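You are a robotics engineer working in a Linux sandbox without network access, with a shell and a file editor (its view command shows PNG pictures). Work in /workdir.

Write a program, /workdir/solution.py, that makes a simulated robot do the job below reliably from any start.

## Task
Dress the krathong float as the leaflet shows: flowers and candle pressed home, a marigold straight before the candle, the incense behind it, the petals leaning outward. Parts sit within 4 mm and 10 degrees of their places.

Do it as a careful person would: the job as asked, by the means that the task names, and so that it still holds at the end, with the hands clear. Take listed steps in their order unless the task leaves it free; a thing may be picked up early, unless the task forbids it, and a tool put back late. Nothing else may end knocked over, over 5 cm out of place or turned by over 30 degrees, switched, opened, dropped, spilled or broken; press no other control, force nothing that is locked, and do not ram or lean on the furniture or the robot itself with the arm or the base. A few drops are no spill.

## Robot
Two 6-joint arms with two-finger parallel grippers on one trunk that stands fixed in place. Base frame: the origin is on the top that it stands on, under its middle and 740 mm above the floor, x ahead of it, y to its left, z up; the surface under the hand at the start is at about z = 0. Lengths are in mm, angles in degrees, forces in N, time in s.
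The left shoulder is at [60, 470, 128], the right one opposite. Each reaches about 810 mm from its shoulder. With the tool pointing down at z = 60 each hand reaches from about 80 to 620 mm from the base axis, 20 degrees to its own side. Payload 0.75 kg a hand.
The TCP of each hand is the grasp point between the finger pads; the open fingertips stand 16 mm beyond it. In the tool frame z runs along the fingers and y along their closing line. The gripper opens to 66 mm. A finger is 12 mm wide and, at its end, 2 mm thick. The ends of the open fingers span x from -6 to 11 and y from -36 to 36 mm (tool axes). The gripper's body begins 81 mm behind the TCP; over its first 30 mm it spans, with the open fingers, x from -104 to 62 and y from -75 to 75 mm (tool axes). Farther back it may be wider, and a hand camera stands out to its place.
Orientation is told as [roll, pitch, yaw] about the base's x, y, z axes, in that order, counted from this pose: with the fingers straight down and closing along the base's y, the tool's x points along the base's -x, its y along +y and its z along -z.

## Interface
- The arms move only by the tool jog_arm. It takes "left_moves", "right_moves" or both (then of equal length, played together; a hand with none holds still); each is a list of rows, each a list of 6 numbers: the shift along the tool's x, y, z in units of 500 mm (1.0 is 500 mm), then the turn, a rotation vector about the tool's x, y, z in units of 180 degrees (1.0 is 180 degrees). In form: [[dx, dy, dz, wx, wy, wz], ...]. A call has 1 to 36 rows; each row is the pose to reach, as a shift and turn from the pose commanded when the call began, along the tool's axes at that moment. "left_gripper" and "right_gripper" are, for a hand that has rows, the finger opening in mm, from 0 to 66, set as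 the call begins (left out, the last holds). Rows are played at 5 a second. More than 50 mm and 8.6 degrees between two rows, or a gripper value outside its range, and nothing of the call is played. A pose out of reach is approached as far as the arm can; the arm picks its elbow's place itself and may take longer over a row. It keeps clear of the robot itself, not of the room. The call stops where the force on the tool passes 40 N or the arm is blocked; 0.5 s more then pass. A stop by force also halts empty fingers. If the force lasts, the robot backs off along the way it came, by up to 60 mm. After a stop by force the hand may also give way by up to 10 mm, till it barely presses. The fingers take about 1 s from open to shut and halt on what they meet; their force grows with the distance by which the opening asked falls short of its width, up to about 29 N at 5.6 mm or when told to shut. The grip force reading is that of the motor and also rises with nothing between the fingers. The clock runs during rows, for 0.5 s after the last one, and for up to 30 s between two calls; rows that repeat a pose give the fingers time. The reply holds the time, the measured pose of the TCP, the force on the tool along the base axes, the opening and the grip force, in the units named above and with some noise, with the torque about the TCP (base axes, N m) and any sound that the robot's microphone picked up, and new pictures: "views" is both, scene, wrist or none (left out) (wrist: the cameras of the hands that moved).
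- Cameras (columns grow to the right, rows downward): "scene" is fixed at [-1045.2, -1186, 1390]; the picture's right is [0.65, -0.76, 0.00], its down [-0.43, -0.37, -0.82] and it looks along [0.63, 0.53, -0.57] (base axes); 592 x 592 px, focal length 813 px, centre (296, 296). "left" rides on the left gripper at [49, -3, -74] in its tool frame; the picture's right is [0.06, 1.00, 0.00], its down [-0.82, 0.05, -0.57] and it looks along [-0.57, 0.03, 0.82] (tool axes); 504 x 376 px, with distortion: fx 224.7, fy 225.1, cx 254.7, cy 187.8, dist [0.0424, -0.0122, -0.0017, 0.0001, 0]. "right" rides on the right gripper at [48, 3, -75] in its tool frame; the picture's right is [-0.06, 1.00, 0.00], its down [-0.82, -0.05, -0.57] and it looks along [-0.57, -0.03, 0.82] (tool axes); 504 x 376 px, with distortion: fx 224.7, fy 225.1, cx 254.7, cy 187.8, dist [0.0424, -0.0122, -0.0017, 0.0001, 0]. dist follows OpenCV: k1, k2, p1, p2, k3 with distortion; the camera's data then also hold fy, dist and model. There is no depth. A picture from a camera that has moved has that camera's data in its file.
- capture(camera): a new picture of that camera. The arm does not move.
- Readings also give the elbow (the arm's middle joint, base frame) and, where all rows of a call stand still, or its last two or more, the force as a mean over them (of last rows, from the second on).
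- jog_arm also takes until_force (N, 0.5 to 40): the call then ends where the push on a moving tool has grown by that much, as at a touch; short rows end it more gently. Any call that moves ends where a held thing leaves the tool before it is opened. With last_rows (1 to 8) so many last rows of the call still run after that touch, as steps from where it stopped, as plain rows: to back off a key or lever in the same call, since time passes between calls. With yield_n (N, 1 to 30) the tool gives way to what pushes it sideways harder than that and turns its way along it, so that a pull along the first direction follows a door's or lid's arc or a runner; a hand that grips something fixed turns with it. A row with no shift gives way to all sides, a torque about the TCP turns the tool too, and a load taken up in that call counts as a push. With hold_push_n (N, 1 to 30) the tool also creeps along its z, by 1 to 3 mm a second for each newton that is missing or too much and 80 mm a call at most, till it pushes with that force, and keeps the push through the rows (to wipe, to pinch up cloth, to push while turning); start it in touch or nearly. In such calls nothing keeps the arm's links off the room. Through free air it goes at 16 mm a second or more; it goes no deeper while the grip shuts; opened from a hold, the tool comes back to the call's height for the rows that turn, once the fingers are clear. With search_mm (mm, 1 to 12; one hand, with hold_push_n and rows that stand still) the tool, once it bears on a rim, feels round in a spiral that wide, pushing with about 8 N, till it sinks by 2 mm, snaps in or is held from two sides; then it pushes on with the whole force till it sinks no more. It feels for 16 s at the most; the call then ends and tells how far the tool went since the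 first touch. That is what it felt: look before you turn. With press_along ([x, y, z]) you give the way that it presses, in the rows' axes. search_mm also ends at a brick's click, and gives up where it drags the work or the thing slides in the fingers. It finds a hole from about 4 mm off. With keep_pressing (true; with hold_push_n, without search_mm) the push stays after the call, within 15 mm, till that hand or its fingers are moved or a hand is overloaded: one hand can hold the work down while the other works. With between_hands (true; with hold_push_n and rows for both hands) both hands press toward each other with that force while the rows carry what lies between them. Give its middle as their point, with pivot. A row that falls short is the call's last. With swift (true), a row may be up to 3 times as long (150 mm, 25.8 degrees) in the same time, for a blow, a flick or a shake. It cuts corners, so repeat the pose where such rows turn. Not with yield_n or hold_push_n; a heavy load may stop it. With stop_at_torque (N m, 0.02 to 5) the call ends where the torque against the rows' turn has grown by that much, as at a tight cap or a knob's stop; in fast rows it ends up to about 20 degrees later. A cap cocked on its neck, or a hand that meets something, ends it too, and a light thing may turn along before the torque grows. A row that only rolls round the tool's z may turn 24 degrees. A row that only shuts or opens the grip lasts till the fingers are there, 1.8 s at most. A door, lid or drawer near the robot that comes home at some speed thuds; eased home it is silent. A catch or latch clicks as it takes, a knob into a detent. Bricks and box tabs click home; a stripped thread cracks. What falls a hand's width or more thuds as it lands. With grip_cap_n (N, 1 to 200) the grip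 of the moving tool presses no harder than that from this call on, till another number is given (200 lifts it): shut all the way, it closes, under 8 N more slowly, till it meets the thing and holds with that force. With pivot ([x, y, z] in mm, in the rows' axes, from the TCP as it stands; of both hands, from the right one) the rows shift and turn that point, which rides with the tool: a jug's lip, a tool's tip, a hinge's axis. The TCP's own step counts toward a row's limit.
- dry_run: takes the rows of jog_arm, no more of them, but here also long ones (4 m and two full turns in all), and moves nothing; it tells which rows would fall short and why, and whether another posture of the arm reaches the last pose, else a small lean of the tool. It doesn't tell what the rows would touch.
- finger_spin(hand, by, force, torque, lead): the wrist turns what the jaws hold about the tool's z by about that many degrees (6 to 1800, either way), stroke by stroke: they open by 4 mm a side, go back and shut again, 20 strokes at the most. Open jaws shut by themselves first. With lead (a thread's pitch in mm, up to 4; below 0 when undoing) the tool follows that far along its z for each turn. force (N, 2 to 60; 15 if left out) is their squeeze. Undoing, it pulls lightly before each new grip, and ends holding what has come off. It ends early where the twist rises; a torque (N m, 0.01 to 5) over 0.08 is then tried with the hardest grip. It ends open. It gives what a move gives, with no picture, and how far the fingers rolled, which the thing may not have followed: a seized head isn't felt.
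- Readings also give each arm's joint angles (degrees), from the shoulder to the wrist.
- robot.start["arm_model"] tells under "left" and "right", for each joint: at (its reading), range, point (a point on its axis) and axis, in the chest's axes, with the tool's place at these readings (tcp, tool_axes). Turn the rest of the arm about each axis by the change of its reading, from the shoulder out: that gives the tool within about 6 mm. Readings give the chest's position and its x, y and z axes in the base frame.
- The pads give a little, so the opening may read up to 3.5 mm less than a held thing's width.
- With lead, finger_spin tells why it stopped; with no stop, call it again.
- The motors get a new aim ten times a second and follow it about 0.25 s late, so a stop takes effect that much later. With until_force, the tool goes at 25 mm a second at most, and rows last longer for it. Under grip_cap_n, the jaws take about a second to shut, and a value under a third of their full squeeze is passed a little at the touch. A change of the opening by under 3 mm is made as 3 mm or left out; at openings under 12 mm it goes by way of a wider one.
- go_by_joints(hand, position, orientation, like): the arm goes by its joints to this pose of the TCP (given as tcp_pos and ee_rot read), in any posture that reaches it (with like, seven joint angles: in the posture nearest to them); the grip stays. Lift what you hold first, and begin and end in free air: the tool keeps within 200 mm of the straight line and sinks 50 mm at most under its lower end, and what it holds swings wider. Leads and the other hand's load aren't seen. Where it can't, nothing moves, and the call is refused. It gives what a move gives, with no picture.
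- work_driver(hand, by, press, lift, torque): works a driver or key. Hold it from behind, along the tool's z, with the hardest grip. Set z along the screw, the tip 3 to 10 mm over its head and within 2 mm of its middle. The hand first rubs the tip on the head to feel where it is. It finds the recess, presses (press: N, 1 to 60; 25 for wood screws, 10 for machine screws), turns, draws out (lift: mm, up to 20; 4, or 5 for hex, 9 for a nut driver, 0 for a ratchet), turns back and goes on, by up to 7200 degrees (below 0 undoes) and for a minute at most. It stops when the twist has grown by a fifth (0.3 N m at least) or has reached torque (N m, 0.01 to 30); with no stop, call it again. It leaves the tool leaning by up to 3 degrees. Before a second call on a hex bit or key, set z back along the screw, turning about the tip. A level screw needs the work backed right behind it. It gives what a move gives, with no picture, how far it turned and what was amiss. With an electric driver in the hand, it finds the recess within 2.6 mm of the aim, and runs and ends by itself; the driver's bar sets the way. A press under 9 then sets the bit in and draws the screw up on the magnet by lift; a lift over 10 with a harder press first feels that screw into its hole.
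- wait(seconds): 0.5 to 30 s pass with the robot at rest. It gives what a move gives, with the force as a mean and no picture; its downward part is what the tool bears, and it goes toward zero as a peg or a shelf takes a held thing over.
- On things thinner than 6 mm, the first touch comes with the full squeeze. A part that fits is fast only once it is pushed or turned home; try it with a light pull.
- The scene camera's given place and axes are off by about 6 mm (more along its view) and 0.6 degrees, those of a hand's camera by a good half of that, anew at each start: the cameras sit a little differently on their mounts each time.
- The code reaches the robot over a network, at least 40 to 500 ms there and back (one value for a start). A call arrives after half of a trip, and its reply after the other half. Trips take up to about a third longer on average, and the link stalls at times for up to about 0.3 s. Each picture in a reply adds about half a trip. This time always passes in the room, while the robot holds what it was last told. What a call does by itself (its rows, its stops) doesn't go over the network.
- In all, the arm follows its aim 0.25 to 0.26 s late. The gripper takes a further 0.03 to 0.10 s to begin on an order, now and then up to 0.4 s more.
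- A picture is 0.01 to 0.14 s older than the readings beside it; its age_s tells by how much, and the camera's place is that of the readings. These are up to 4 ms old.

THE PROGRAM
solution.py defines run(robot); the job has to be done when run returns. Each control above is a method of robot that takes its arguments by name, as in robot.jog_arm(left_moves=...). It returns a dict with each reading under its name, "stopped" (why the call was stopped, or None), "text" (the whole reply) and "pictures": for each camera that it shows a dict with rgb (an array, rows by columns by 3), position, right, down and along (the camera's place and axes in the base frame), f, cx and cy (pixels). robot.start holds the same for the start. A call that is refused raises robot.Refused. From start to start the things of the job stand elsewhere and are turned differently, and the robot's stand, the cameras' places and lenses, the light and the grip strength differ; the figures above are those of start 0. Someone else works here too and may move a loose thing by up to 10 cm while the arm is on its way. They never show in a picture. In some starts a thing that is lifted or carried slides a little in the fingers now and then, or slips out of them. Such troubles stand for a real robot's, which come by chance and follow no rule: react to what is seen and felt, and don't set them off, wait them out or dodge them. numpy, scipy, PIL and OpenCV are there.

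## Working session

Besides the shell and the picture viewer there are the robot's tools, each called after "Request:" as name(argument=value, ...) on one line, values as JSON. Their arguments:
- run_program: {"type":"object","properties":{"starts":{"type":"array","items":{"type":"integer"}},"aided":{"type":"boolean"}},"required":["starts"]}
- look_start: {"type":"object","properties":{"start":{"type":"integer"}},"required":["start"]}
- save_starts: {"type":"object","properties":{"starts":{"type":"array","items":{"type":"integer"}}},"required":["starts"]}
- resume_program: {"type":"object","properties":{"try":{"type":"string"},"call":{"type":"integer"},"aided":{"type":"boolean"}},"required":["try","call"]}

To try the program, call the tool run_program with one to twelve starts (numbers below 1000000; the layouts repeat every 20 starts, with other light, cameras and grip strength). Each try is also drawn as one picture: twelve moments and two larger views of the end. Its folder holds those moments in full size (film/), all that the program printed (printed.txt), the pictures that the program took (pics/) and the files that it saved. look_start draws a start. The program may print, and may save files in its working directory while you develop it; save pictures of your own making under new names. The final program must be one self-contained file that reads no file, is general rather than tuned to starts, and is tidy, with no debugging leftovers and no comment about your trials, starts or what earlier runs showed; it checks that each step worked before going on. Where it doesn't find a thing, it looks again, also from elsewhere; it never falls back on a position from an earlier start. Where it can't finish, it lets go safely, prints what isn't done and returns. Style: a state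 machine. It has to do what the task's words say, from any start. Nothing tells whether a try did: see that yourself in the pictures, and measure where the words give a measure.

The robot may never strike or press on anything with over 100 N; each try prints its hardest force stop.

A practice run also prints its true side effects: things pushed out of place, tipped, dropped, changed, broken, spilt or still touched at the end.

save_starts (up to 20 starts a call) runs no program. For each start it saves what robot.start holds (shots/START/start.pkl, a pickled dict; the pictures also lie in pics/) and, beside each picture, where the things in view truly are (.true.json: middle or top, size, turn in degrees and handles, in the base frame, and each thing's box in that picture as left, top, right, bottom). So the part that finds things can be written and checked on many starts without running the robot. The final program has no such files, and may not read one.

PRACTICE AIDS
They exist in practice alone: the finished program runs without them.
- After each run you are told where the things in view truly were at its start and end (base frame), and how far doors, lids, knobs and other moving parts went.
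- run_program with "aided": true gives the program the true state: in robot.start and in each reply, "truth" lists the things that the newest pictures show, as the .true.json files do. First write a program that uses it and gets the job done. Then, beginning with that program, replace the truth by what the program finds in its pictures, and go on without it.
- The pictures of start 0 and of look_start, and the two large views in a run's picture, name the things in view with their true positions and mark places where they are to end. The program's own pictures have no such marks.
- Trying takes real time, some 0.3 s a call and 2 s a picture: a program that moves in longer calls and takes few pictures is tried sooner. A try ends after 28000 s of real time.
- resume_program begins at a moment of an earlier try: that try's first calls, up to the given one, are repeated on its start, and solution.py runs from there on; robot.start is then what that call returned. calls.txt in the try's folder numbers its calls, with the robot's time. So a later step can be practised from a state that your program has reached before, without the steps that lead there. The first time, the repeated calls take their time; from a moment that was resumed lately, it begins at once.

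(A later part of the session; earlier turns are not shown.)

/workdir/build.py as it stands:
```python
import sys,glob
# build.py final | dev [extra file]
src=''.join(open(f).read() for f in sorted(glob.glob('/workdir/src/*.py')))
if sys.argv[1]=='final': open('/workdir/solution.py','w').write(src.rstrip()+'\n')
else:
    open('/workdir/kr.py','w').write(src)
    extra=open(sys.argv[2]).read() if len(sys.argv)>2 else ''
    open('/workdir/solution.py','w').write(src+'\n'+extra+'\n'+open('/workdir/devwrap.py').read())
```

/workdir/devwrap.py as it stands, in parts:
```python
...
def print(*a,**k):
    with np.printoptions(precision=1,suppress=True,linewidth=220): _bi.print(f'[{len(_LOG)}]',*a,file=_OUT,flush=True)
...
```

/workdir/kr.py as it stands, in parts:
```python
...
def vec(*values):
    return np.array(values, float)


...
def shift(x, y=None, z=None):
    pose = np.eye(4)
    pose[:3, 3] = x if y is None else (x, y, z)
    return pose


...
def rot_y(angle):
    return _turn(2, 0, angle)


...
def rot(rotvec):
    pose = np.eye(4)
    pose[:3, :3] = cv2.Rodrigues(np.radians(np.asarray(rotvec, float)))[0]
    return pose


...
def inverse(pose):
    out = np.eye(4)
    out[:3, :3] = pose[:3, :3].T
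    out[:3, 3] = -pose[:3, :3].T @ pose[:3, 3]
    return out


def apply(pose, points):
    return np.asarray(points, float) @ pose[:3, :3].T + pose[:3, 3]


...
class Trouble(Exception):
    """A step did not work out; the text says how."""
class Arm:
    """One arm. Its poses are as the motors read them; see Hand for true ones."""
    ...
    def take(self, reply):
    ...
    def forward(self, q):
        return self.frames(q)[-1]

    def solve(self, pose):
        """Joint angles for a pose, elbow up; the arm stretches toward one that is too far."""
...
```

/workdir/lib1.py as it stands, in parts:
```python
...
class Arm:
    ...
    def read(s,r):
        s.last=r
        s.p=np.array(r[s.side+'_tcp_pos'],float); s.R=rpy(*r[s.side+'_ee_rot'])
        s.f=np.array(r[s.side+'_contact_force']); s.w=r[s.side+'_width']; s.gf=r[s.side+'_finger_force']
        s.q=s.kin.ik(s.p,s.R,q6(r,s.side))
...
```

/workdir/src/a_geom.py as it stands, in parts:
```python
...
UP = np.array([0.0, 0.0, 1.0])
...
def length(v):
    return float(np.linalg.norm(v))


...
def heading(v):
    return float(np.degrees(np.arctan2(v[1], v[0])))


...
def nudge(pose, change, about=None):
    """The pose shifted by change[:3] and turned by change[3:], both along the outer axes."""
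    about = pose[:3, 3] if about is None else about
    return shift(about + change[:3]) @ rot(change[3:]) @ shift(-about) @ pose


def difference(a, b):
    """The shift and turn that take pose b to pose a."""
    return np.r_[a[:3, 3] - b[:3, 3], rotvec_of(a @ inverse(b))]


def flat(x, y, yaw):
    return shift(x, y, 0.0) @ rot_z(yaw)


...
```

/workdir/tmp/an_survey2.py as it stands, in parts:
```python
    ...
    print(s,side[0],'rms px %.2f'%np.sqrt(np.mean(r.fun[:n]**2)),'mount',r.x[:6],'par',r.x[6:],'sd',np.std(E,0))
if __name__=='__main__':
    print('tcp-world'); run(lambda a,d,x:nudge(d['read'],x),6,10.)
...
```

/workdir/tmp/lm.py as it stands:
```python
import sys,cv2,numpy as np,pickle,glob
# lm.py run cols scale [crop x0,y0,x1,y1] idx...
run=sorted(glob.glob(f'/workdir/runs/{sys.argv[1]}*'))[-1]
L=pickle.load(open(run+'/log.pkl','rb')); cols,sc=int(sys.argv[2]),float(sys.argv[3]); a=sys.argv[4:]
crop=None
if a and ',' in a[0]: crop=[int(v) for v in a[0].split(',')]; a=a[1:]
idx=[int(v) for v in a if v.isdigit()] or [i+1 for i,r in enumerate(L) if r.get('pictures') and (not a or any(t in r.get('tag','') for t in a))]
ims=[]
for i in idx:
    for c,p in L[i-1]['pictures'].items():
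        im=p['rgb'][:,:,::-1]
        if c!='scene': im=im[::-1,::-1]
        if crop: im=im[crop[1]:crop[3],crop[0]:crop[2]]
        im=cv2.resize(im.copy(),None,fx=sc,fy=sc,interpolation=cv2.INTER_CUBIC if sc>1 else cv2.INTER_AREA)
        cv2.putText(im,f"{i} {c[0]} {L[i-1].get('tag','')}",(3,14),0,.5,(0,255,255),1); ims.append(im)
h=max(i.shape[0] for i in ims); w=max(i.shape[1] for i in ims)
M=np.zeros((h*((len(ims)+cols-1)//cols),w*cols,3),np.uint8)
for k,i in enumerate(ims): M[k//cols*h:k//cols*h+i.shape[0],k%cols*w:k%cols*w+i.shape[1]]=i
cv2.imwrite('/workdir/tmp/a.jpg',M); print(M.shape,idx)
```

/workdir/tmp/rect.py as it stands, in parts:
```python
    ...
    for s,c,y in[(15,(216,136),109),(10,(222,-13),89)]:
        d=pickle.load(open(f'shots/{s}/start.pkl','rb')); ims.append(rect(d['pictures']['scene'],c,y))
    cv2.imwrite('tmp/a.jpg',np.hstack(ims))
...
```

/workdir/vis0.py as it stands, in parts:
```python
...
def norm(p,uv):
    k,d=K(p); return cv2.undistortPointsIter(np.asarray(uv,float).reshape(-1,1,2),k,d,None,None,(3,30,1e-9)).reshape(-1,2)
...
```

View /workdir/tmp/a.jpg

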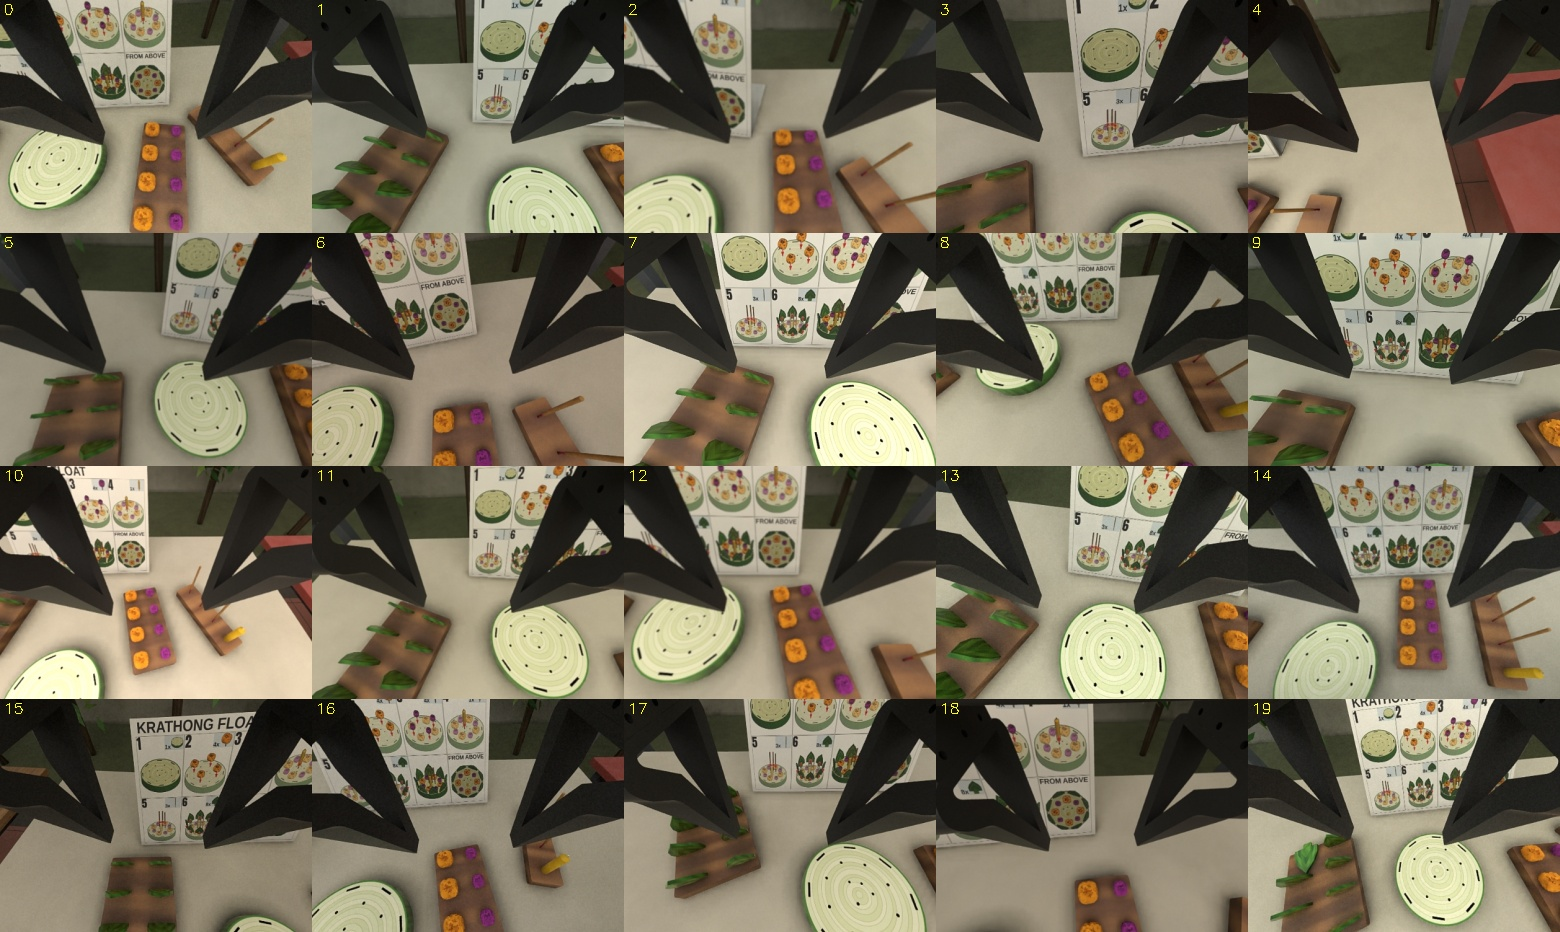

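```bash
cd /workdir; python3 - <<'EOF'
import json,glob,collections,numpy as np
names=collections.Counter()
T={}
for s in range(20):
    d={}
    for f in glob.glob(f'shots/{s}/pics/*.true.json'):
        j=json.load(open(f)); j=j if isinstance(j,list) else j.get('things',j)
        for t in j: d[(t['name'],tuple(t.get('centre',t.get('top'))))]=t
    T[s]=list(d.values())
    for t in T[s]: names[(t['name'].rstrip('0123456789 '),tuple(t.get('size',[])))]+=1
print(names)
for s in (0,10):
    for t in T[s]:
        if not any(k in t['name'] for k in('marig','amar','incense')): print({k:v for k,v in t.items() if k!='box'})
import pickle; pickle.dump(T,open('tmp/truth.pkl','wb'))
EOF
```

```text
Counter({('folded leaf petal', (52.0, 19.0, 84.0)): 156, ('incense stick', (5.0, 5.0, 140.0)): 57, ('marigold flower', (32.0, 32.0, 44.0)): 46, ('globe amaranth flower', (22.0, 22.0, 42.0)): 41, ('banana trunk slice', (178.0, 178.0, 36.0)): 20})
{'name': 'banana trunk slice', 'centre': [354.0, 21.0, 18.0], 'size': [178.0, 178.0, 36.0], 'yaw': -28.0, 'tilt': 0, 'foot_top_z': [0.0, 36.0]}
{'name': 'folded leaf petal', 'centre': [256.0, 346.0, 28.0], 'size': [52.0, 19.0, 84.0], 'yaw': 93.0, 'tilt': 79, 'foot_top_z': [11.0, 46.0]}
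{'name': 'folded leaf petal', 'centre': [244.0, 240.0, 50.0], 'size': [52.0, 19.0, 84.0], 'yaw': -90.0, 'tilt': 3, 'foot_top_z': [8.0, 92.0]}
{'name': 'folded leaf petal', 'centre': [302.0, 330.0, 50.0], 'size': [52.0, 19.0, 84.0], 'yaw': -90.0, 'tilt': 3, 'foot_top_z': [8.0, 92.0]}
{'name': 'folded leaf petal', 'centre': [302.0, 240.0, 50.0], 'size': [52.0, 19.0, 84.0], 'yaw': -90.0, 'tilt': 3, 'foot_top_z': [8.0, 92.0]}
{'name': 'folded leaf petal', 'centre': [360.0, 330.0, 50.0], 'size': [52.0, 19.0, 84.0], 'yaw': -90.0, 'tilt': 3, 'foot_top_z': [8.0, 92.0]}
{'name': 'folded leaf petal', 'centre': [360.0, 240.0, 50.0], 'size': [52.0, 19.0, 84.0], 'yaw': -90.0, 'tilt': 3, 'foot_top_z': [8.0, 92.0]}
{'name': 'folded leaf petal', 'centre': [418.0, 330.0, 50.0], 'size': [52.0, 19.0, 84.0], 'yaw': -90.0, 'tilt': 3, 'foot_top_z': [7.0, 92.0]}
{'name': 'folded leaf petal', 'centre': [418.0, 240.0, 50.0], 'size': [52.0, 19.0, 84.0], 'yaw': -90.0, 'tilt': 3, 'foot_top_z': [7.0, 92.0]}
{'name': 'banana trunk slice', 'centre': [222.0, -13.0, 18.0], 'size': [178.0, 178.0, 36.0], 'yaw': 89.0, 'tilt': 0, 'foot_top_z': [0.0, 36.0]}
{'name': 'folded leaf petal', 'centre': [328.0, 276.0, 50.0], 'size': [52.0, 19.0, 84.0], 'yaw': -99.0, 'tilt': 3, 'foot_top_z': [8.0, 92.0]}
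{'name': 'folded leaf petal', 'centre': [314.0, 187.0, 50.0], 'size': [52.0, 19.0, 84.0], 'yaw': -99.0, 'tilt': 3, 'foot_top_z': [8.0, 92.0]}
{'name': 'folded leaf petal', 'centre': [385.0, 268.0, 50.0], 'size': [52.0, 19.0, 84.0], 'yaw': -99.0, 'tilt': 3, 'foot_top_z': [8.0, 92.0]}
{'name': 'folded leaf petal', 'centre': [372.0, 179.0, 50.0], 'size': [52.0, 19.0, 84.0], 'yaw': -99.0, 'tilt': 3, 'foot_top_z': [8.0, 92.0]}
{'name': 'folded leaf petal', 'centre': [442.0, 259.0, 50.0], 'size': [52.0, 19.0, 84.0], 'yaw': -99.0, 'tilt': 3, 'foot_top_z': [8.0, 92.0]}
{'name': 'folded leaf petal', 'centre': [429.0, 170.0, 50.0], 'size': [52.0, 19.0, 84.0], 'yaw': -99.0, 'tilt': 3, 'foot_top_z': [8.0, 92.0]}
{'name': 'folded leaf petal', 'centre': [500.0, 250.0, 50.0], 'size': [52.0, 19.0, 84.0], 'yaw': -99.0, 'tilt': 3, 'foot_top_z': [7.0, 92.0]}
{'name': 'folded leaf petal', 'centre': [486.0, 161.0, 50.0], 'size': [52.0, 19.0, 84.0], 'yaw': -99.0, 'tilt': 3, 'foot_top_z': [7.0, 92.0]}
```

```bash
cd /workdir; python3 tmp/lm.py 010_start10 3 1.0 79 81 83 && cp tmp/a.jpg tmp/b.jpg && python3 tmp/lm.py 005_start10 4 1.6 130,120,380,376 10 12 20 27 28 32 40 50 && python3 -c "
import cv2,numpy as np
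a=cv2.imread('tmp/a.jpg'); b=cv2.imread('tmp/b.jpg'); b=cv2.copyMakeBorder(b,0,0,0,a.shape[1]-b.shape[1],0); cv2.imwrite('tmp/a.jpg',np.vstack([b,a]))"
```

```text
(376, 1512, 3) [79, 81, 83]
(820, 1600, 3) [10, 12, 20, 27, 28, 32, 40, 50]
```

View /workdir/tmp/a.jpg

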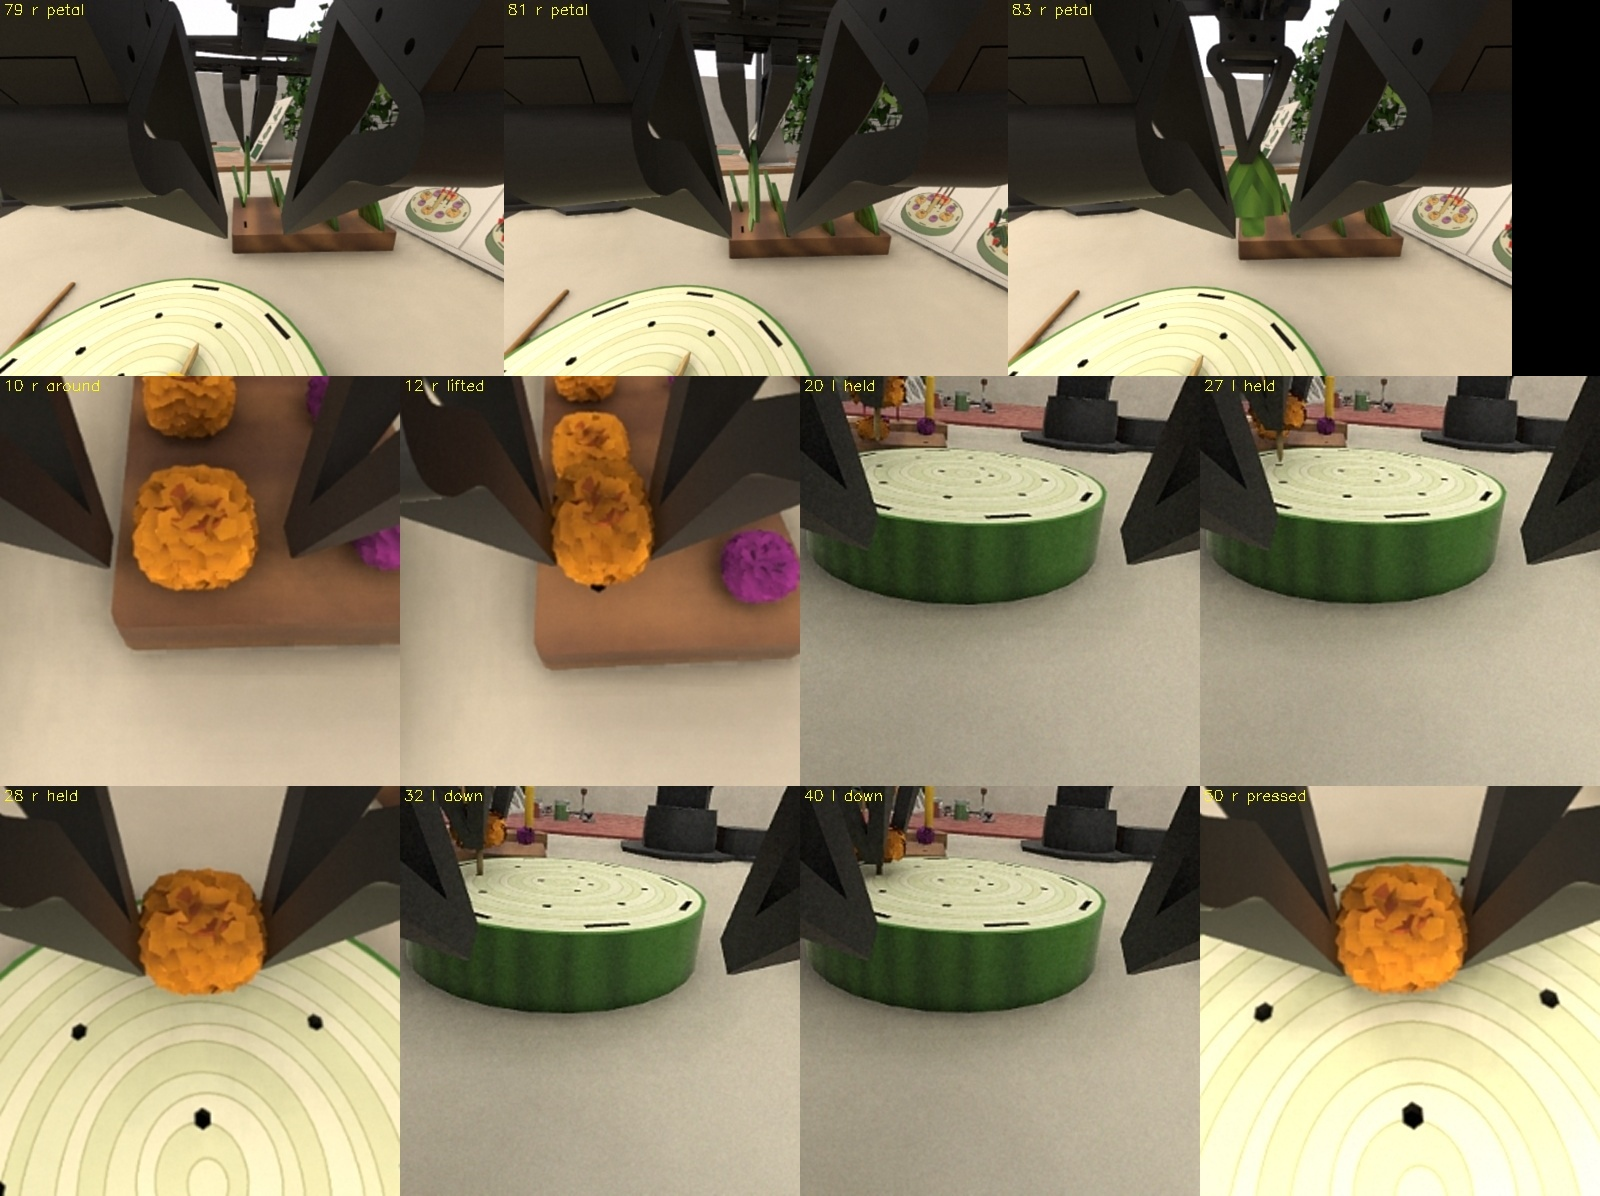

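```bash
cd /workdir; python3 - <<'EOF'
import pickle,numpy as np,cv2
rows=[]
for run,side in (('011_start1','left'),('011_start9','right')):
    L=pickle.load(open(f'runs/{run}/log.pkl','rb'))
    ims=[r['pictures'][side]['rgb'] for r in L if r.get('pictures') and side in r['pictures']]
    m=np.median(ims,0).astype(np.uint8)[::-1,::-1,::-1]
    rows.append(cv2.resize(m[150:270,100:400].copy(),None,fx=4,fy=4,interpolation=cv2.INTER_CUBIC))
L=pickle.load(open(f'runs/010_start10/log.pkl','rb'))
p=L[82]['pictures']['right']['rgb'][::-1,::-1,::-1]
rows.append(cv2.resize(p[140:260,205:305].copy(),None,fx=4,fy=4,interpolation=cv2.INTER_CUBIC))
for k in (78,80): rows[2]=np.hstack([rows[2],cv2.resize(L[k]['pictures']['right']['rgb'][::-1,::-1,::-1][130:250,205:305].copy(),None,fx=4,fy=4,interpolation=cv2.INTER_CUBIC)])
cv2.imwrite('tmp/a.jpg',(255*(np.vstack(rows)/255.)**.7).astype(np.uint8))
EOF
```

```text
(no output)
```

View /workdir/tmp/a.jpg

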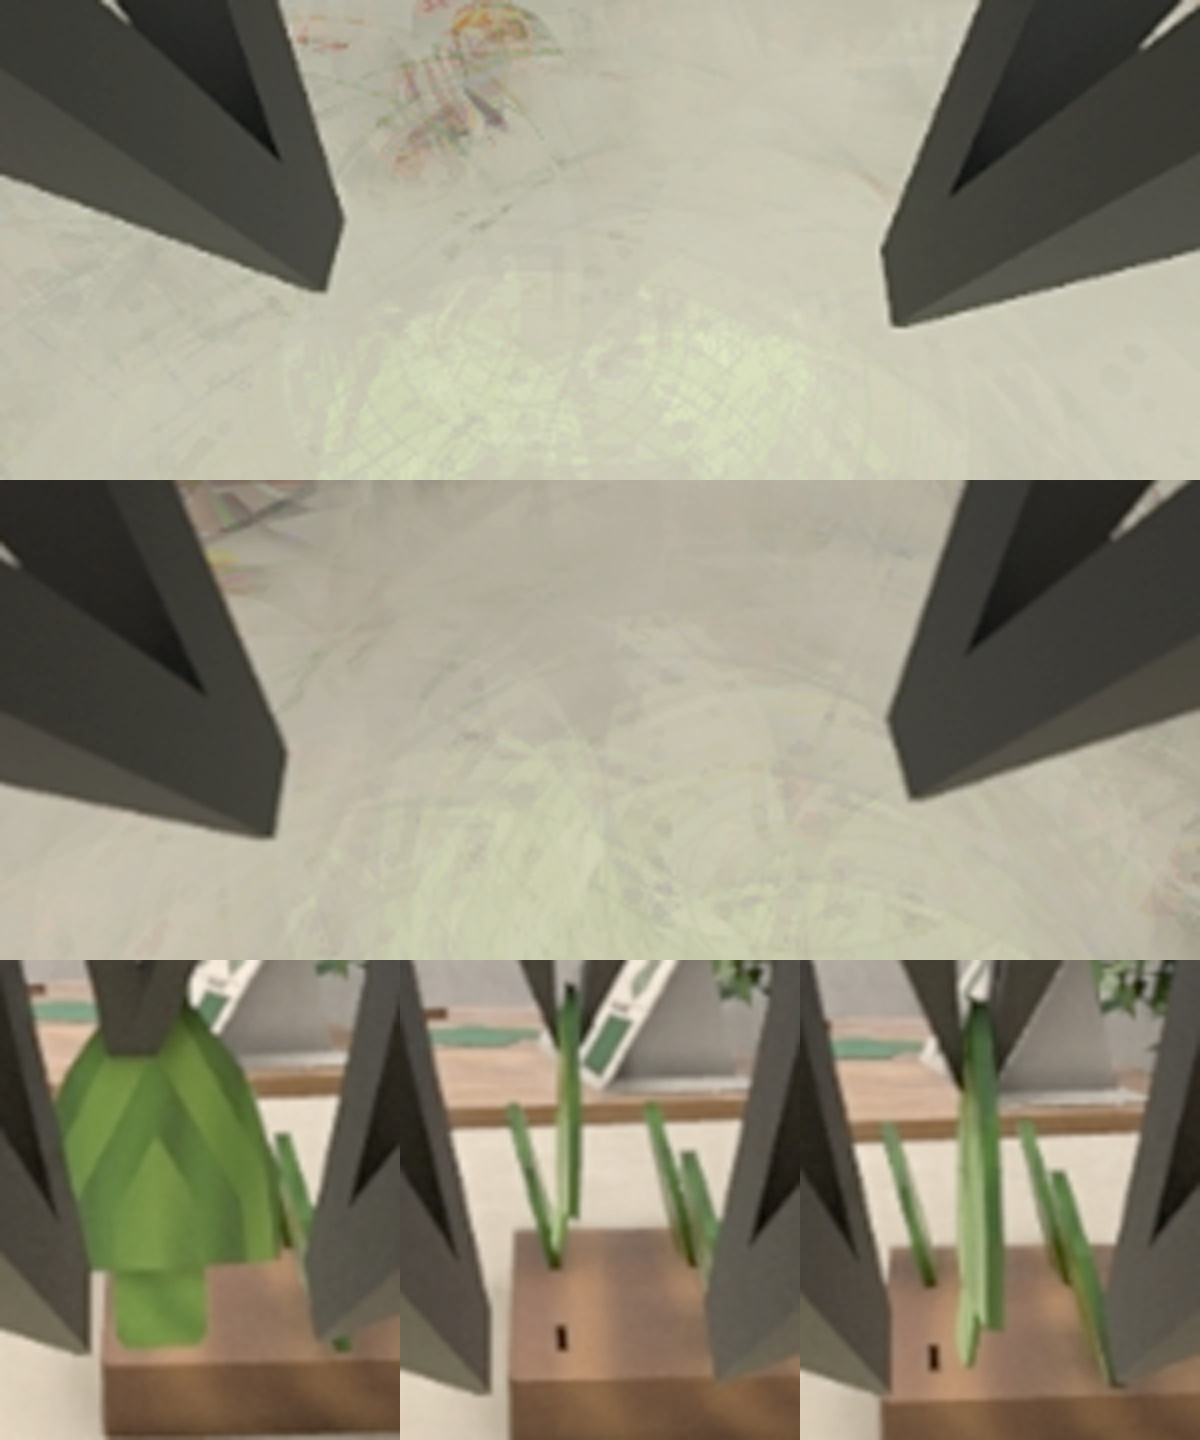

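```bash
cd /workdir; cat > src/c_vision.py <<'EOF'
# ---------------------------------------------------------------- pictures

def ramp(value, zero, one):
    return np.clip((value - zero) / (one - zero), 0.0, 1.0)


def sample(image, pixels):
    pixels = np.asarray(pixels, np.float32)
    values = cv2.remap(image, pixels.reshape(1, -1, 2), None, cv2.INTER_LINEAR)
    return values.reshape(pixels.shape[:-1] + image.shape[2:])


class View:
    """An undistorted picture, its colours relative to the table's, and the camera's pose."""

    def __init__(self, picture, pose, white):
        self.pose, self.focal = pose, picture["f"]
        self.centre = vec(picture["cx"], picture["cy"]) - 0.5
        lens = np.array([[self.focal, 0, self.centre[0]], [0, picture["fy"], self.centre[1]], [0, 0, 1]])
        self.matrix = lens.copy()
        self.matrix[1, 1] = self.focal
        self.size = vec(*picture["rgb"].shape[1::-1])
        maps = cv2.initUndistortRectifyMap(lens, np.asarray(picture["dist"], float), None, self.matrix,
                                           picture["rgb"].shape[1::-1], cv2.CV_32FC1)
        self.raw = cv2.remap(picture["rgb"].astype(np.float32), *maps, cv2.INTER_LINEAR)
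        self.paint(white)

    def paint(self, white):
        self.rgb = self.raw / np.float32(white)
        self.masks = {}
        red, green, blue = np.moveaxis(cv2.GaussianBlur(self.rgb, (0, 0), 0.7) + 0.015, 2, 0)
        self.bright = np.maximum(np.maximum(red, green), blue)
        self.red, self.blue = np.log(red / green), np.log(blue / green)

    def mask(self, colour):
        """How surely each pixel has this colour, from 0 to 1."""
        if colour not in self.masks:
            self.masks[colour] = np.minimum.reduce(COLOURS[colour](self)).astype(np.float32)
        return self.masks[colour]

    def project(self, points):
        local = apply(inverse(self.pose), points)
        return local[..., :2] / np.maximum(local[..., 2:], 1.0) * self.focal + self.centre

    def shows(self, pixels, border=4):
        return ((pixels > border) & (pixels < self.size - 1 - border)).all(axis=-1)

    def rays(self, pixels):
        slopes = (np.asarray(pixels, float) - self.centre) / self.focal
        return np.concatenate([slopes, np.ones_like(slopes[..., :1])], -1) @ self.pose[:3, :3].T

    def on_level(self, pixels, height):
        rays = self.rays(pixels)
        return self.pose[:3, 3] + rays * (height - self.pose[2, 3]) / np.minimum(rays[..., 2:], -1e-3)

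    def share(self, colour, points):
        """How much of the colour shows at each point."""
        return sample(self.mask(colour), self.project(points))

    def spots(self):
        """Centres and areas of small dark marks on a lighter ground."""
        grey = self.rgb[..., :2].mean(axis=2)
        ground = cv2.morphologyEx(grey, cv2.MORPH_CLOSE, np.ones((15, 15), np.uint8))
        count, labels, boxes, _ = cv2.connectedComponentsWithStats((grey < 0.6 * ground).astype(np.uint8))
        found = []
        for label, (x, y, width, height, area) in enumerate(boxes[1:count], 1):
            if not (2 < area < 1200 and self.shows(vec(x, y)) and self.shows(vec(x + width, y + height))):
                continue
            window = np.s_[y - 3:y + height + 3, x - 3:x + width + 3]
            core = (labels[window] == label).astype(np.uint8)
            near = cv2.dilate(core, np.ones((5, 5), np.uint8)) > 0
            around = grey[window][(cv2.dilate(core, np.ones((7, 7), np.uint8)) > 0) & ~near]
            level = np.median(around)
            weight = ramp(grey[window], 0.85 * level, 0.15 * level) * near
            if level > 0.25 and np.percentile(around, 5) > 0.55 * level and weight.sum() > 1:
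                rows, columns = np.mgrid[window]
                found.append([(weight * columns).sum() / weight.sum(), (weight * rows).sum() / weight.sum(),
                              weight.sum()])
        return np.array(found).reshape(-1, 3)


COLOURS = {
    "black": lambda v: [ramp(v.bright, 0.62, 0.48), ramp(np.abs(v.red), 0.42, 0.28),
                        ramp(np.abs(v.blue), 0.55, 0.4)],
    "cloth": lambda v: [ramp(v.bright, 0.5, 0.65), ramp(np.abs(v.red), 0.16, 0.08), ramp(np.abs(v.blue), 0.2, 0.1)],
    "cream": lambda v: [ramp(v.rgb[..., 0], 0.7, 0.95), ramp(v.red, 0.03, -0.01)],
    "wood": lambda v: [ramp(v.red, 0.1, 0.24), ramp(v.blue, 0.0, -0.08), ramp(v.blue, -0.85, -0.65)],
    "orange": lambda v: [ramp(v.red, 0.3, 0.4), ramp(v.blue, -0.55, -0.85)],
    "yellow": lambda v: [ramp(v.red, 0.45, 0.35), ramp(v.red, 0.0, 0.1), ramp(v.blue, -0.5, -0.8)],
    "purple": lambda v: [ramp(v.red, 0.2, 0.4), ramp(v.blue, 0.2, 0.5)],
    "red": lambda v: [ramp(v.red, 0.5, 0.9), ramp(v.blue, 0.5, 0.3), ramp(v.blue, -0.45, -0.25)],
    "green": lambda v: [ramp(v.red, -0.02, -0.18), ramp(v.blue, -0.25, -0.45)],
}


def silhouette(view, corners, spacing=4.0):
    """Points along the outline of a convex body, with the outward normals in the picture."""
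    pixels = view.project(corners)
    order = cv2.convexHull(pixels.astype(np.float32), returnPoints=False).ravel()
    sides = pixels[np.roll(order, -1)] - pixels[order]
    spans = np.linalg.norm(sides, axis=1) + 1e-9
    ends = np.cumsum(spans)
    along = np.linspace(0, ends[-1], int(np.clip(ends[-1] / spacing, 12, 400)), endpoint=False) + 0.5
    side = np.minimum(np.searchsorted(ends, along), len(order) - 1)
    part = (1 - (ends[side] - along) / spans[side])[:, None]
    points = corners[order[side]] * (1 - part) + corners[np.roll(order, -1)[side]] * part
    return points, sides[side][:, ::-1] * vec(1, -1) / spans[side, None]


def trace(view, points, normals, colour, reach, ground=None):
    """Where the colour ends across an expected outline: rows of point, normal and found pixel."""
    pixels = view.project(points)
    steps = np.arange(-reach - 3.0, reach + 3.1, 0.5)
    lines = pixels[:, None] + normals[:, None] * steps[:, None]
    inside = sample(view.mask(colour), lines) > 0.5
    ends = inside[:, 6:-7] & ~inside[:, 7:-6] & inside[:, 3:-10] & ~inside[:, 11:-2]
    at = np.where(ends, np.abs(steps[6:-7] + 0.25), np.inf).argmin(axis=1)
    rows = np.arange(len(points))
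    window = lines[rows[:, None], at[:, None] + np.arange(14)]
    colours = sample(view.rgb, window)
    inner, outer = colours[:, 1:4].mean(axis=1), colours[:, -4:-1].mean(axis=1)
    contrast = ((inner - outer) ** 2).sum(axis=1) + 1e-9
    filled = np.einsum("nkc,nc->nk", colours[:, 3:11] - outer[:, None], inner - outer) / contrast[:, None]
    found = window[:, 3] + normals * (0.5 * np.clip(filled, 0, 1).sum(axis=1, keepdims=True) - 0.25)
    beyond = window[:, -1]
    free = sample(view.mask(ground), beyond) > 0.5 if ground else sample(view.mask("black"), beyond) < 0.5
    good = ends[rows, at] & free & view.shows(found, 10) & (contrast > 0.002)
    return np.c_[points, normals, found, np.ones(len(points))][good]


def pin_down(points, pixels, weight):
    """Rows like those of trace for points that were found in both directions."""
    return np.vstack([np.c_[points, np.tile(normal, (len(points), 1)), pixels, np.full(len(points), weight)]
                      for normal in np.eye(2)])


class Fit:
    """A body's pose, moved from a guess until its features lie where the picture shows them.

    match(pose, reach) gives the rows of trace; spread tells how far the guess may be off
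    (a shift along and a turn about the axes of frame).
    """

    def __init__(self, view, guess, match, spread, reaches, frame):
        self.change, self.pose = np.zeros(6), guess
        prior = np.diag(1 / np.square(spread))
        for reach in reaches:
            self.rows = rows = match(self.pose, reach)
            body = apply(inverse(self.pose), rows[:, :3])
            for softness in (reach, reach / 2, reach / 4, reach / 4):
                points = apply(self.pose, body)
                pixels = view.project(points)
                self.misses = ((rows[:, 5:7] - pixels) * rows[:, 3:5]).sum(axis=1)
                slant = -((pixels - view.centre) * rows[:, 3:5]).sum(axis=1)
                depth = apply(inverse(view.pose), points)[:, 2:]
                push = np.c_[rows[:, 3:5] * view.focal, slant] / depth @ view.pose[:3, :3].T @ frame[:3, :3]
                lever = apply(inverse(frame), points) - self.change[:3]
                slopes = np.c_[push, np.radians(np.cross(lever, push))]
                weights = rows[:, 7] / (1 + (self.misses / max(softness, 0.6)) ** 2)
                self.information = slopes.T @ (slopes * weights[:, None]) + prior
                self.change += np.linalg.solve(self.information,
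                                               slopes.T @ (weights * self.misses) - prior @ self.change)
                self.pose = frame @ shift(self.change[:3]) @ rot(self.change[3:]) @ inverse(frame) @ guess
        self.count = int((np.abs(self.misses) < 1.2).sum())
        self.doubt = np.sqrt(np.diag(np.linalg.inv(self.information)))


EOF
cat > tmp/fing.py <<'EOF'
import sys,pickle,numpy as np
sys.path.insert(0,'/workdir')
from kr import *
np.set_printoptions(precision=2,suppress=True,linewidth=220)
def cam(p):
    T=np.eye(4); T[:3,:3]=Rotation.from_matrix(np.array([p['right'],p['down'],p['along']]).T).as_matrix(); T[:3,3]=p['position']; return T
def finger(par,s,w):
    x0,z0,a,b,t,a2=par
    return np.array([[x0+sx*6,s*(w/2+k*t),z0] for sx in(-1,1) for k in(0,1)]+[[x0+(a2 if sx>0 else -a),s*(w/2+k*b),-14] for sx in(-1,1) for k in(0,1)])
par=[0,16,14.5,12,2,14.5]
data=[]
for s in (1,3,6,9):
    L=pickle.load(open(f'runs/011_start{s}/log.pkl','rb')); st=pickle.load(open(f'runs/011_start{s}/start.pkl','rb'))
    class R: start=st
    for side in('right','left'):
        a=Arm(R,side); M=inverse(a.read)@cam(st['pictures'][side])
        ps=[r['pictures'][side] for r in L if r.get('pictures') and side in r['pictures']]
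        p=dict(ps[0]); p['rgb']=np.median([q['rgb'] for q in ps],0)
        v=View(p,M,np.ones(3)); v.paint(np.median(v.raw[60:130,200:300].reshape(-1,3),0))
        data.append((s,side,v,a.width))
def fit(v,w,par):
    def match(T,reach):
        rows=[]
        for s in(-1,1):
            pts,n=silhouette(v,apply(T,finger(par,s,w)),2); k=apply(inverse(T),pts)[:,2]>-10
            rows.append(trace(v,pts[k],n[k],'black',reach))
        return np.vstack(rows)
    return Fit(v,np.eye(4),match,vec(6,3,6,.3,.3,.3),(20,10,4,2),v.pose.copy()@rot_y(0)@inverse(shift(0,0,0))*1 if 0 else shift(v.pose[:3,3]))
def cost(x):
    p=[0,16,x[0],x[1],x[2],x[3]]; o=[]
    for s,side,v,w in data: f=fit(v,w,p); o.append(np.sqrt(np.mean(np.minimum(f.misses**2,1))))
    return np.mean(o)
from scipy.optimize import minimize
r=minimize(cost,[14.5,12,2,14.5],method='Nelder-Mead',options=dict(maxfev=120,initial_simplex=np.array([14.5,12,2,14.5])+np.vstack([np.zeros(4),np.eye(4)*1.5]))); print(r.x,r.fun)
par=[0,16,*r.x]
for s,side,v,w in data: f=fit(v,w,par); print(s,side,w,-f.change,f.count,len(f.misses),f.misses.std().round(2),f.doubt)
EOF
python3 build.py dev; time python3 tmp/fing.py
```

```text
[51.41 18.36 -1.82 10.47] 0.23267075504978318
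1 right 65.9 [-5.27 -0.4   4.44 -0.03  0.12  0.16] 119 121 0.31 [0.27 0.57 0.31 0.26 0.2  0.14]
1 left 65.9 [-0.3   1.03  6.2   0.01 -0.08 -0.11] 102 105 0.34 [0.32 0.6  0.59 0.25 0.21 0.18]
3 right 66.1 [-4.18 -1.14  8.02 -0.    0.05  0.12] 121 122 0.19 [0.27 0.57 0.3  0.25 0.2  0.15]
3 left 66.1 [-6.39 -2.25 12.03  0.06  0.14 -0.1 ] 125 133 0.53 [0.26 0.6  0.45 0.25 0.19 0.16]
6 right 65.9 [-5.05 -2.74  9.8  -0.08  0.14  0.29] 124 125 0.19 [0.26 0.57 0.28 0.25 0.19 0.15]
6 left 65.9 [-6.32  0.45  7.56  0.01  0.31 -0.1 ] 122 124 0.26 [0.27 0.57 0.29 0.26 0.2  0.14]
9 right 66.0 [-6.18 -0.8   8.85  0.08  0.07 -0.07] 116 120 0.34 [0.27 0.59 0.43 0.26 0.19 0.15]
9 left 66.0 [-8.88 -0.6   8.73 -0.    0.12 -0.07] 130 131 0.21 [0.25 0.57 0.27 0.26 0.19 0.14]
real	0m6.432s
user	0m6.298s
sys	0m0.246s
```

```bash
cd /workdir; cat > tmp/fing2.py <<'EOF'
exec(open('tmp/fing.py').read().split('def fit(v,w,par)')[0])
mounts={(1,'right'):[-1.44,.16,-.58],(1,'left'):[6.19,1.29,-8.92],(9,'right'):[-2.16,-1.21,2.72],(9,'left'):[-5.18,-1.27,3.06]}
for s,side,v,w in data:
    if (s,side) not in mounts: continue
    T=shift(mounts[s,side])@v.pose
    g=cv2.resize(v.rgb[...,1],None,fx=4,fy=4,interpolation=cv2.INTER_CUBIC)
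    m=(g<0.62).astype(np.uint8); m[:4*95]=0; m[4*185:]=0; m[:,:4*125]=0; m[:,4*385:]=0
    for c in sorted(cv2.findContours(m,cv2.RETR_EXTERNAL,cv2.CHAIN_APPROX_NONE)[0],key=len)[-2:]:
        P=(cv2.approxPolyDP(c,5,True).reshape(-1,2)+.5)/4-.5
        sg=np.sign(P[:,0].mean()-254); r=np.c_[(P-v.centre)/v.focal,np.ones(len(P))]@T[:3,:3].T
        X=T[:3,3]+r*((sg*w/2-T[1,3])/r[:,1])[:,None]
        print(s,side,sg,X[:,[0,2]].round(1).tolist())
EOF
python3 tmp/fing2.py
```

```text
1 right -1.0 [[6.5, 17.0], [8.4, 13.4], [19.6, -21.8], [14.6, -25.9], [-5.4, 3.4], [-3.4, 16.3]]
1 right 1.0 [[8.0, 14.9], [-1.6, 14.7], [-4.5, -3.7], [13.5, -30.0], [21.6, -25.2], [11.1, 7.7]]
1 left 1.0 [[7.3, 13.3], [-1.7, 13.4], [-3.7, 3.4], [23.3, -36.0], [24.9, -34.3], [11.3, 4.8]]
1 left -1.0 [[6.7, 15.0], [9.0, 11.1], [24.0, -31.0], [18.2, -34.4], [-5.2, -0.2], [-3.0, 15.0]]
9 right -1.0 [[8.3, 13.5], [20.3, -22.0], [15.9, -25.6], [-3.2, 2.3], [-1.3, 13.5]]
9 right 1.0 [[6.1, 18.5], [-3.9, 18.2], [-6.7, 1.5], [10.9, -24.0], [19.2, -19.2], [8.6, 13.4]]
9 left 1.0 [[6.6, 16.5], [-3.5, 16.1], [-5.8, 3.4], [10.5, -20.5], [17.0, -15.1], [9.4, 9.9]]
9 left -1.0 [[7.9, 13.7], [9.9, 9.8], [20.2, -22.7], [11.5, -27.7], [-4.5, -4.1], [-1.7, 13.5]]
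```

```bash
cd /workdir; cat > tmp/fing3.py <<'EOF'
exec(open('tmp/fing.py').read().split('def fit(v,w,par)')[0])
mounts={(1,'right'):[-1.44,.16,-.58],(1,'left'):[6.19,1.29,-8.92],(9,'right'):[-2.16,-1.21,2.72],(9,'left'):[-5.18,-1.27,3.06]}
def fit(v,w,par):
    def match(T,reach):
        rows=[]
        for s in(-1,1):
            C=np.array([[par[0],s*w/2,-1],[par[1],s*w/2,par[2]],[par[3],s*w/2,par[4]],[par[5],s*w/2,-22]])
            pts,n=silhouette(v,apply(T,C),2); k=apply(inverse(T),pts)[:,2]>0
            rows.append(trace(v,pts[k],n[k],'black',reach))
        return np.vstack(rows)
    return Fit(v,np.eye(4),match,vec(6,3,6,.2,.2,.2),(20,10,4,2),shift(v.pose[:3,3]))
def cost(x):
    o=[]
    for s,side,v,w in data:
        f=fit(v,w,x); o.append(np.sqrt(np.mean(np.minimum(f.misses**2,1))))
        if (s,side) in mounts: o[-1]+=0.05*length(-f.change[:3]-mounts[s,side])
    return np.mean(o)
from scipy.optimize import minimize
x0=np.array([-5,-2.5,15.2,7.3,15.2,20])
r=minimize(cost,x0,method='Nelder-Mead',options=dict(maxfev=250,initial_simplex=x0+np.vstack([np.zeros(6),np.eye(6)*.6]))); print(r.x,r.fun)
for s,side,v,w in data: f=fit(v,w,r.x); print(s,side,w,-f.change,mounts.get((s,side)),f.count,len(f.misses),f.misses.std().round(2))
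EOF
python3 tmp/fing3.py
```

```text
[-5.37 -2.58 15.24  7.6  15.23 20.43] 0.196351620096761
1 right 65.9 [-1.55 -0.32 -1.31 -0.09 -0.01  0.18] [-1.44, 0.16, -0.58] 64 64 0.17
1 left 65.9 [ 5.81  0.99 -7.88  0.05  0.02 -0.09] [6.19, 1.29, -8.92] 58 58 0.19
3 right 66.1 [-0.7  -1.18  2.34 -0.07  0.01  0.13] None 68 68 0.16
3 left 66.1 [ 0.08 -2.67 -1.95  0.14  0.01 -0.17] None 64 64 0.2
6 right 65.9 [-1.45 -2.84  4.33 -0.09  0.01  0.2 ] None 71 71 0.17
6 left 65.9 [-2.44  0.41  2.35  0.08 -0.02 -0.14] None 70 70 0.18
9 right 66.0 [-2.31 -0.3   2.15 -0.05 -0.01  0.1 ] [-2.16, -1.21, 2.72] 68 68 0.13
9 left 66.0 [-5.21 -0.71  3.34  0.08 -0.03 -0.13] [-5.18, -1.27, 3.06] 74 74 0.18
```

```bash
cd /workdir; cat > src/d_hand.py <<'EOF'
# ---------------------------------------------------------------- the hands

FINGER_EDGE = np.array([[-5.4, -1.0], [-2.6, 15.2], [7.6, 15.2], [20.4, -22.0]])     # tool x, z
JOINT_ERROR = vec(0.8, 0.8, 3.0, 2.0, 4.0)          # usual offsets of joints 2 to 6, degrees


def camera_pose(picture):
    pose = shift(picture["position"])
    pose[:3, :3] = Rotation.from_matrix(np.transpose([picture[k] for k in ("right", "down", "along")])).as_matrix()
    return pose


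def table_colour(views):
    """The commonest colour on the work area."""
    area = np.array([[x, y, 0.0] for x in range(120, 480, 8) for y in range(-420, 420, 8)])
    colours = np.vstack([sample(v.raw, p[v.shows(p) & (p[:, 1] < v.centre[1])])
                         for v in views for p in [v.project(area)]]) + 1.0
    logs = np.log(colours)
    marks = np.c_[logs[:, 1] / 0.25, (logs[:, [0, 2]] - logs[:, 1:2]) / 0.04]
    plain = marks[::7][np.abs(marks[::7, 1:]).max(axis=1) < 9]
    votes = [(np.abs(marks - mark).max(axis=1) < 1).sum() for mark in plain]
    return np.median(colours[np.abs(marks - plain[np.argmax(votes)]).max(axis=1) < 1.5], axis=0)


class Hand(Arm):
    """An arm with its camera. It learns from pictures where its fingers truly are."""

    def __init__(self, robot, side):
        super().__init__(robot, side)
        self.mount = inverse(self.read) @ camera_pose(robot.start["pictures"][side])
        self.white = np.full(3, 160.0)
        self.offsets = np.zeros(6)      # true joint angles less the read ones
        self.model_doubt = vec(10.0, 4.0)       # of the height and the tilt
        self.trim = np.zeros(6)         # what the last picture added to the model
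        self.trimmed_at = None

    def model(self, read, offsets):
        q = self.solve(read)
        return self.forward(q + offsets) @ inverse(self.forward(q)) @ read

    def true(self, read):
        return nudge(self.model(read, self.offsets), self.trim)

    def reading_for(self, pose):
        return self.model(nudge(pose, -self.trim), -self.offsets)

    @property
    def pose(self):
        return self.true(self.read)

    def look(self):
        """A view from where the hand is now."""
        if self.side not in (self.reply.get("pictures") or {}):
            self.take(self.robot.capture(camera=self.side))
        kept = 0.0
        if self.trimmed_at is not None:
            moved = difference(self.read, self.trimmed_at)
            kept = np.exp(-length(moved[:3]) / 250 - length(moved[3:]) / 60)
        self.trim, self.trimmed_at = self.trim * kept, self.read if kept else None
        view = View(self.reply["pictures"][self.side], self.pose @ self.mount, self.white)
        view.read, view.doubt = self.read, self.model_doubt * np.sqrt(1.02 - kept ** 2)
        self.reply = dict(self.reply, pictures=None)
        return view

    def level(self, view, pose):
        """Take the height and tilt at which a flat thing appears as the hand's own error."""
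        tcp = self.pose[:3, 3]
        tilt = np.r_[np.zeros(3), np.degrees(np.cross(pose[:3, 2], UP))]
        pose = nudge(pose, tilt, tcp)
        self.trim, self.trimmed_at = self.trim + tilt - np.r_[0, 0, pose[2, 3], 0, 0, 0], self.read
        view.pose = self.pose @ self.mount
        return flat(pose[0, 3], pose[1, 3], heading(pose[:, 0]))

    def find_fingers(self, views):
        """Find the camera's place on the hand from the outline of the open fingertips."""
        view = copy.copy(views[0])
        view.pose, view.raw = self.mount, np.max([v.raw for v in views], axis=0)
        view.paint(self.white)

        def match(pose, reach):
            rows = []
            for side in (-0.5, 0.5):
                edge = np.insert(FINGER_EDGE, 1, side * self.width, axis=1)
                points, normals = silhouette(view, apply(pose, edge), 2.0)
                tip = apply(inverse(pose), points)[:, 2] > 0
                rows.append(trace(view, points[tip], normals[tip], "black", reach))
            return np.vstack(rows)
        fit = Fit(view, np.eye(4), match, vec(6, 3, 6, 0.1, 0.1, 0.2), (20, 10, 4, 2), shift(self.mount[:3, 3]))
        if fit.count < 40:
            raise Trouble("the fingertips do not show clearly")
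        self.mount = inverse(fit.pose) @ self.mount

    def calibrate(self, views):
        """Find the joint offsets that put the table level and at zero in all these levelled views."""
        def errors(offsets):
            found = []
            for view in views:
                error = self.model(view.read, np.r_[0, offsets]) @ self.mount @ inverse(view.pose)
                found += [apply(error, view.pose[:3, 3])[2] - view.pose[2, 3], *np.degrees(error[:2, 2]) / 0.3]
            return np.r_[found, offsets / JOINT_ERROR]
        self.offsets = np.r_[0, least_squares(errors, self.offsets[1:]).x]
        self.model_doubt, self.trim, self.trimmed_at = vec(2.0, 0.7), np.zeros(6), None


EOF
sed -i 's/^import cv2$/import copy\n\nimport cv2/' src/a_geom.py
python3 build.py dev
cat > tmp/cls.py <<'EOF'
import sys,pickle,numpy as np
sys.path.insert(0,'/workdir')
from kr import *
PAL=dict(cloth=(150,150,150),black=(40,40,40),cream=(200,255,255),wood=(40,80,140),green=(0,190,0),orange=(0,130,255),yellow=(0,255,255),purple=(255,0,200),red=(0,0,255))
def paint(v):
    o=np.zeros(v.rgb.shape,np.uint8); o[:]=(120,40,0)
    for c,k in PAL.items(): o[v.mask(c)>.5]=k
    return o[::-1,::-1]
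if __name__=='__main__':
  ims=[]
  for s in range(20):
    st=pickle.load(open(f'shots/{s}/start.pkl','rb')); side='right' if s%2==0 else 'left'
    p=st['pictures'][side]; v=View(p,camera_pose(p),np.ones(3))
    try: w=table_colour([v])
    except Exception as e: w=np.full(3,160.)
    v.paint(w); print(s,w.round(),end='; ')
    im=cv2.resize(paint(v).copy(),None,fx=.62,fy=.62,interpolation=cv2.INTER_AREA); cv2.putText(im,str(s),(3,14),0,.5,(0,255,255),1); ims.append(im)
  cv2.imwrite('tmp/a.jpg',np.vstack([np.hstack(ims[i*5:i*5+5]) for i in range(4)]))
EOF
python3 tmp/cls.py
```

```text
0 [173. 166. 140.]; 1 [160. 158. 137.]; 2 [167. 159. 136.]; 3 [162. 153. 134.]; 4 [191. 179. 152.]; 5 [136. 129. 109.]; 6 [156. 143. 123.]; 7 [195. 184. 160.]; 8 [161. 155. 131.]; 9 [170. 166. 143.]; 10 [218. 199. 170.]; 11 [179. 168. 140.]; 12 [177. 166. 141.]; 13 [177. 171. 146.]; 14 [163. 159. 140.]; 15 [143. 132. 110.]; 16 [149. 141. 121.]; 17 [161. 151. 129.]; 18 [154. 143. 122.]; 19 [176. 168. 142.]; 
```

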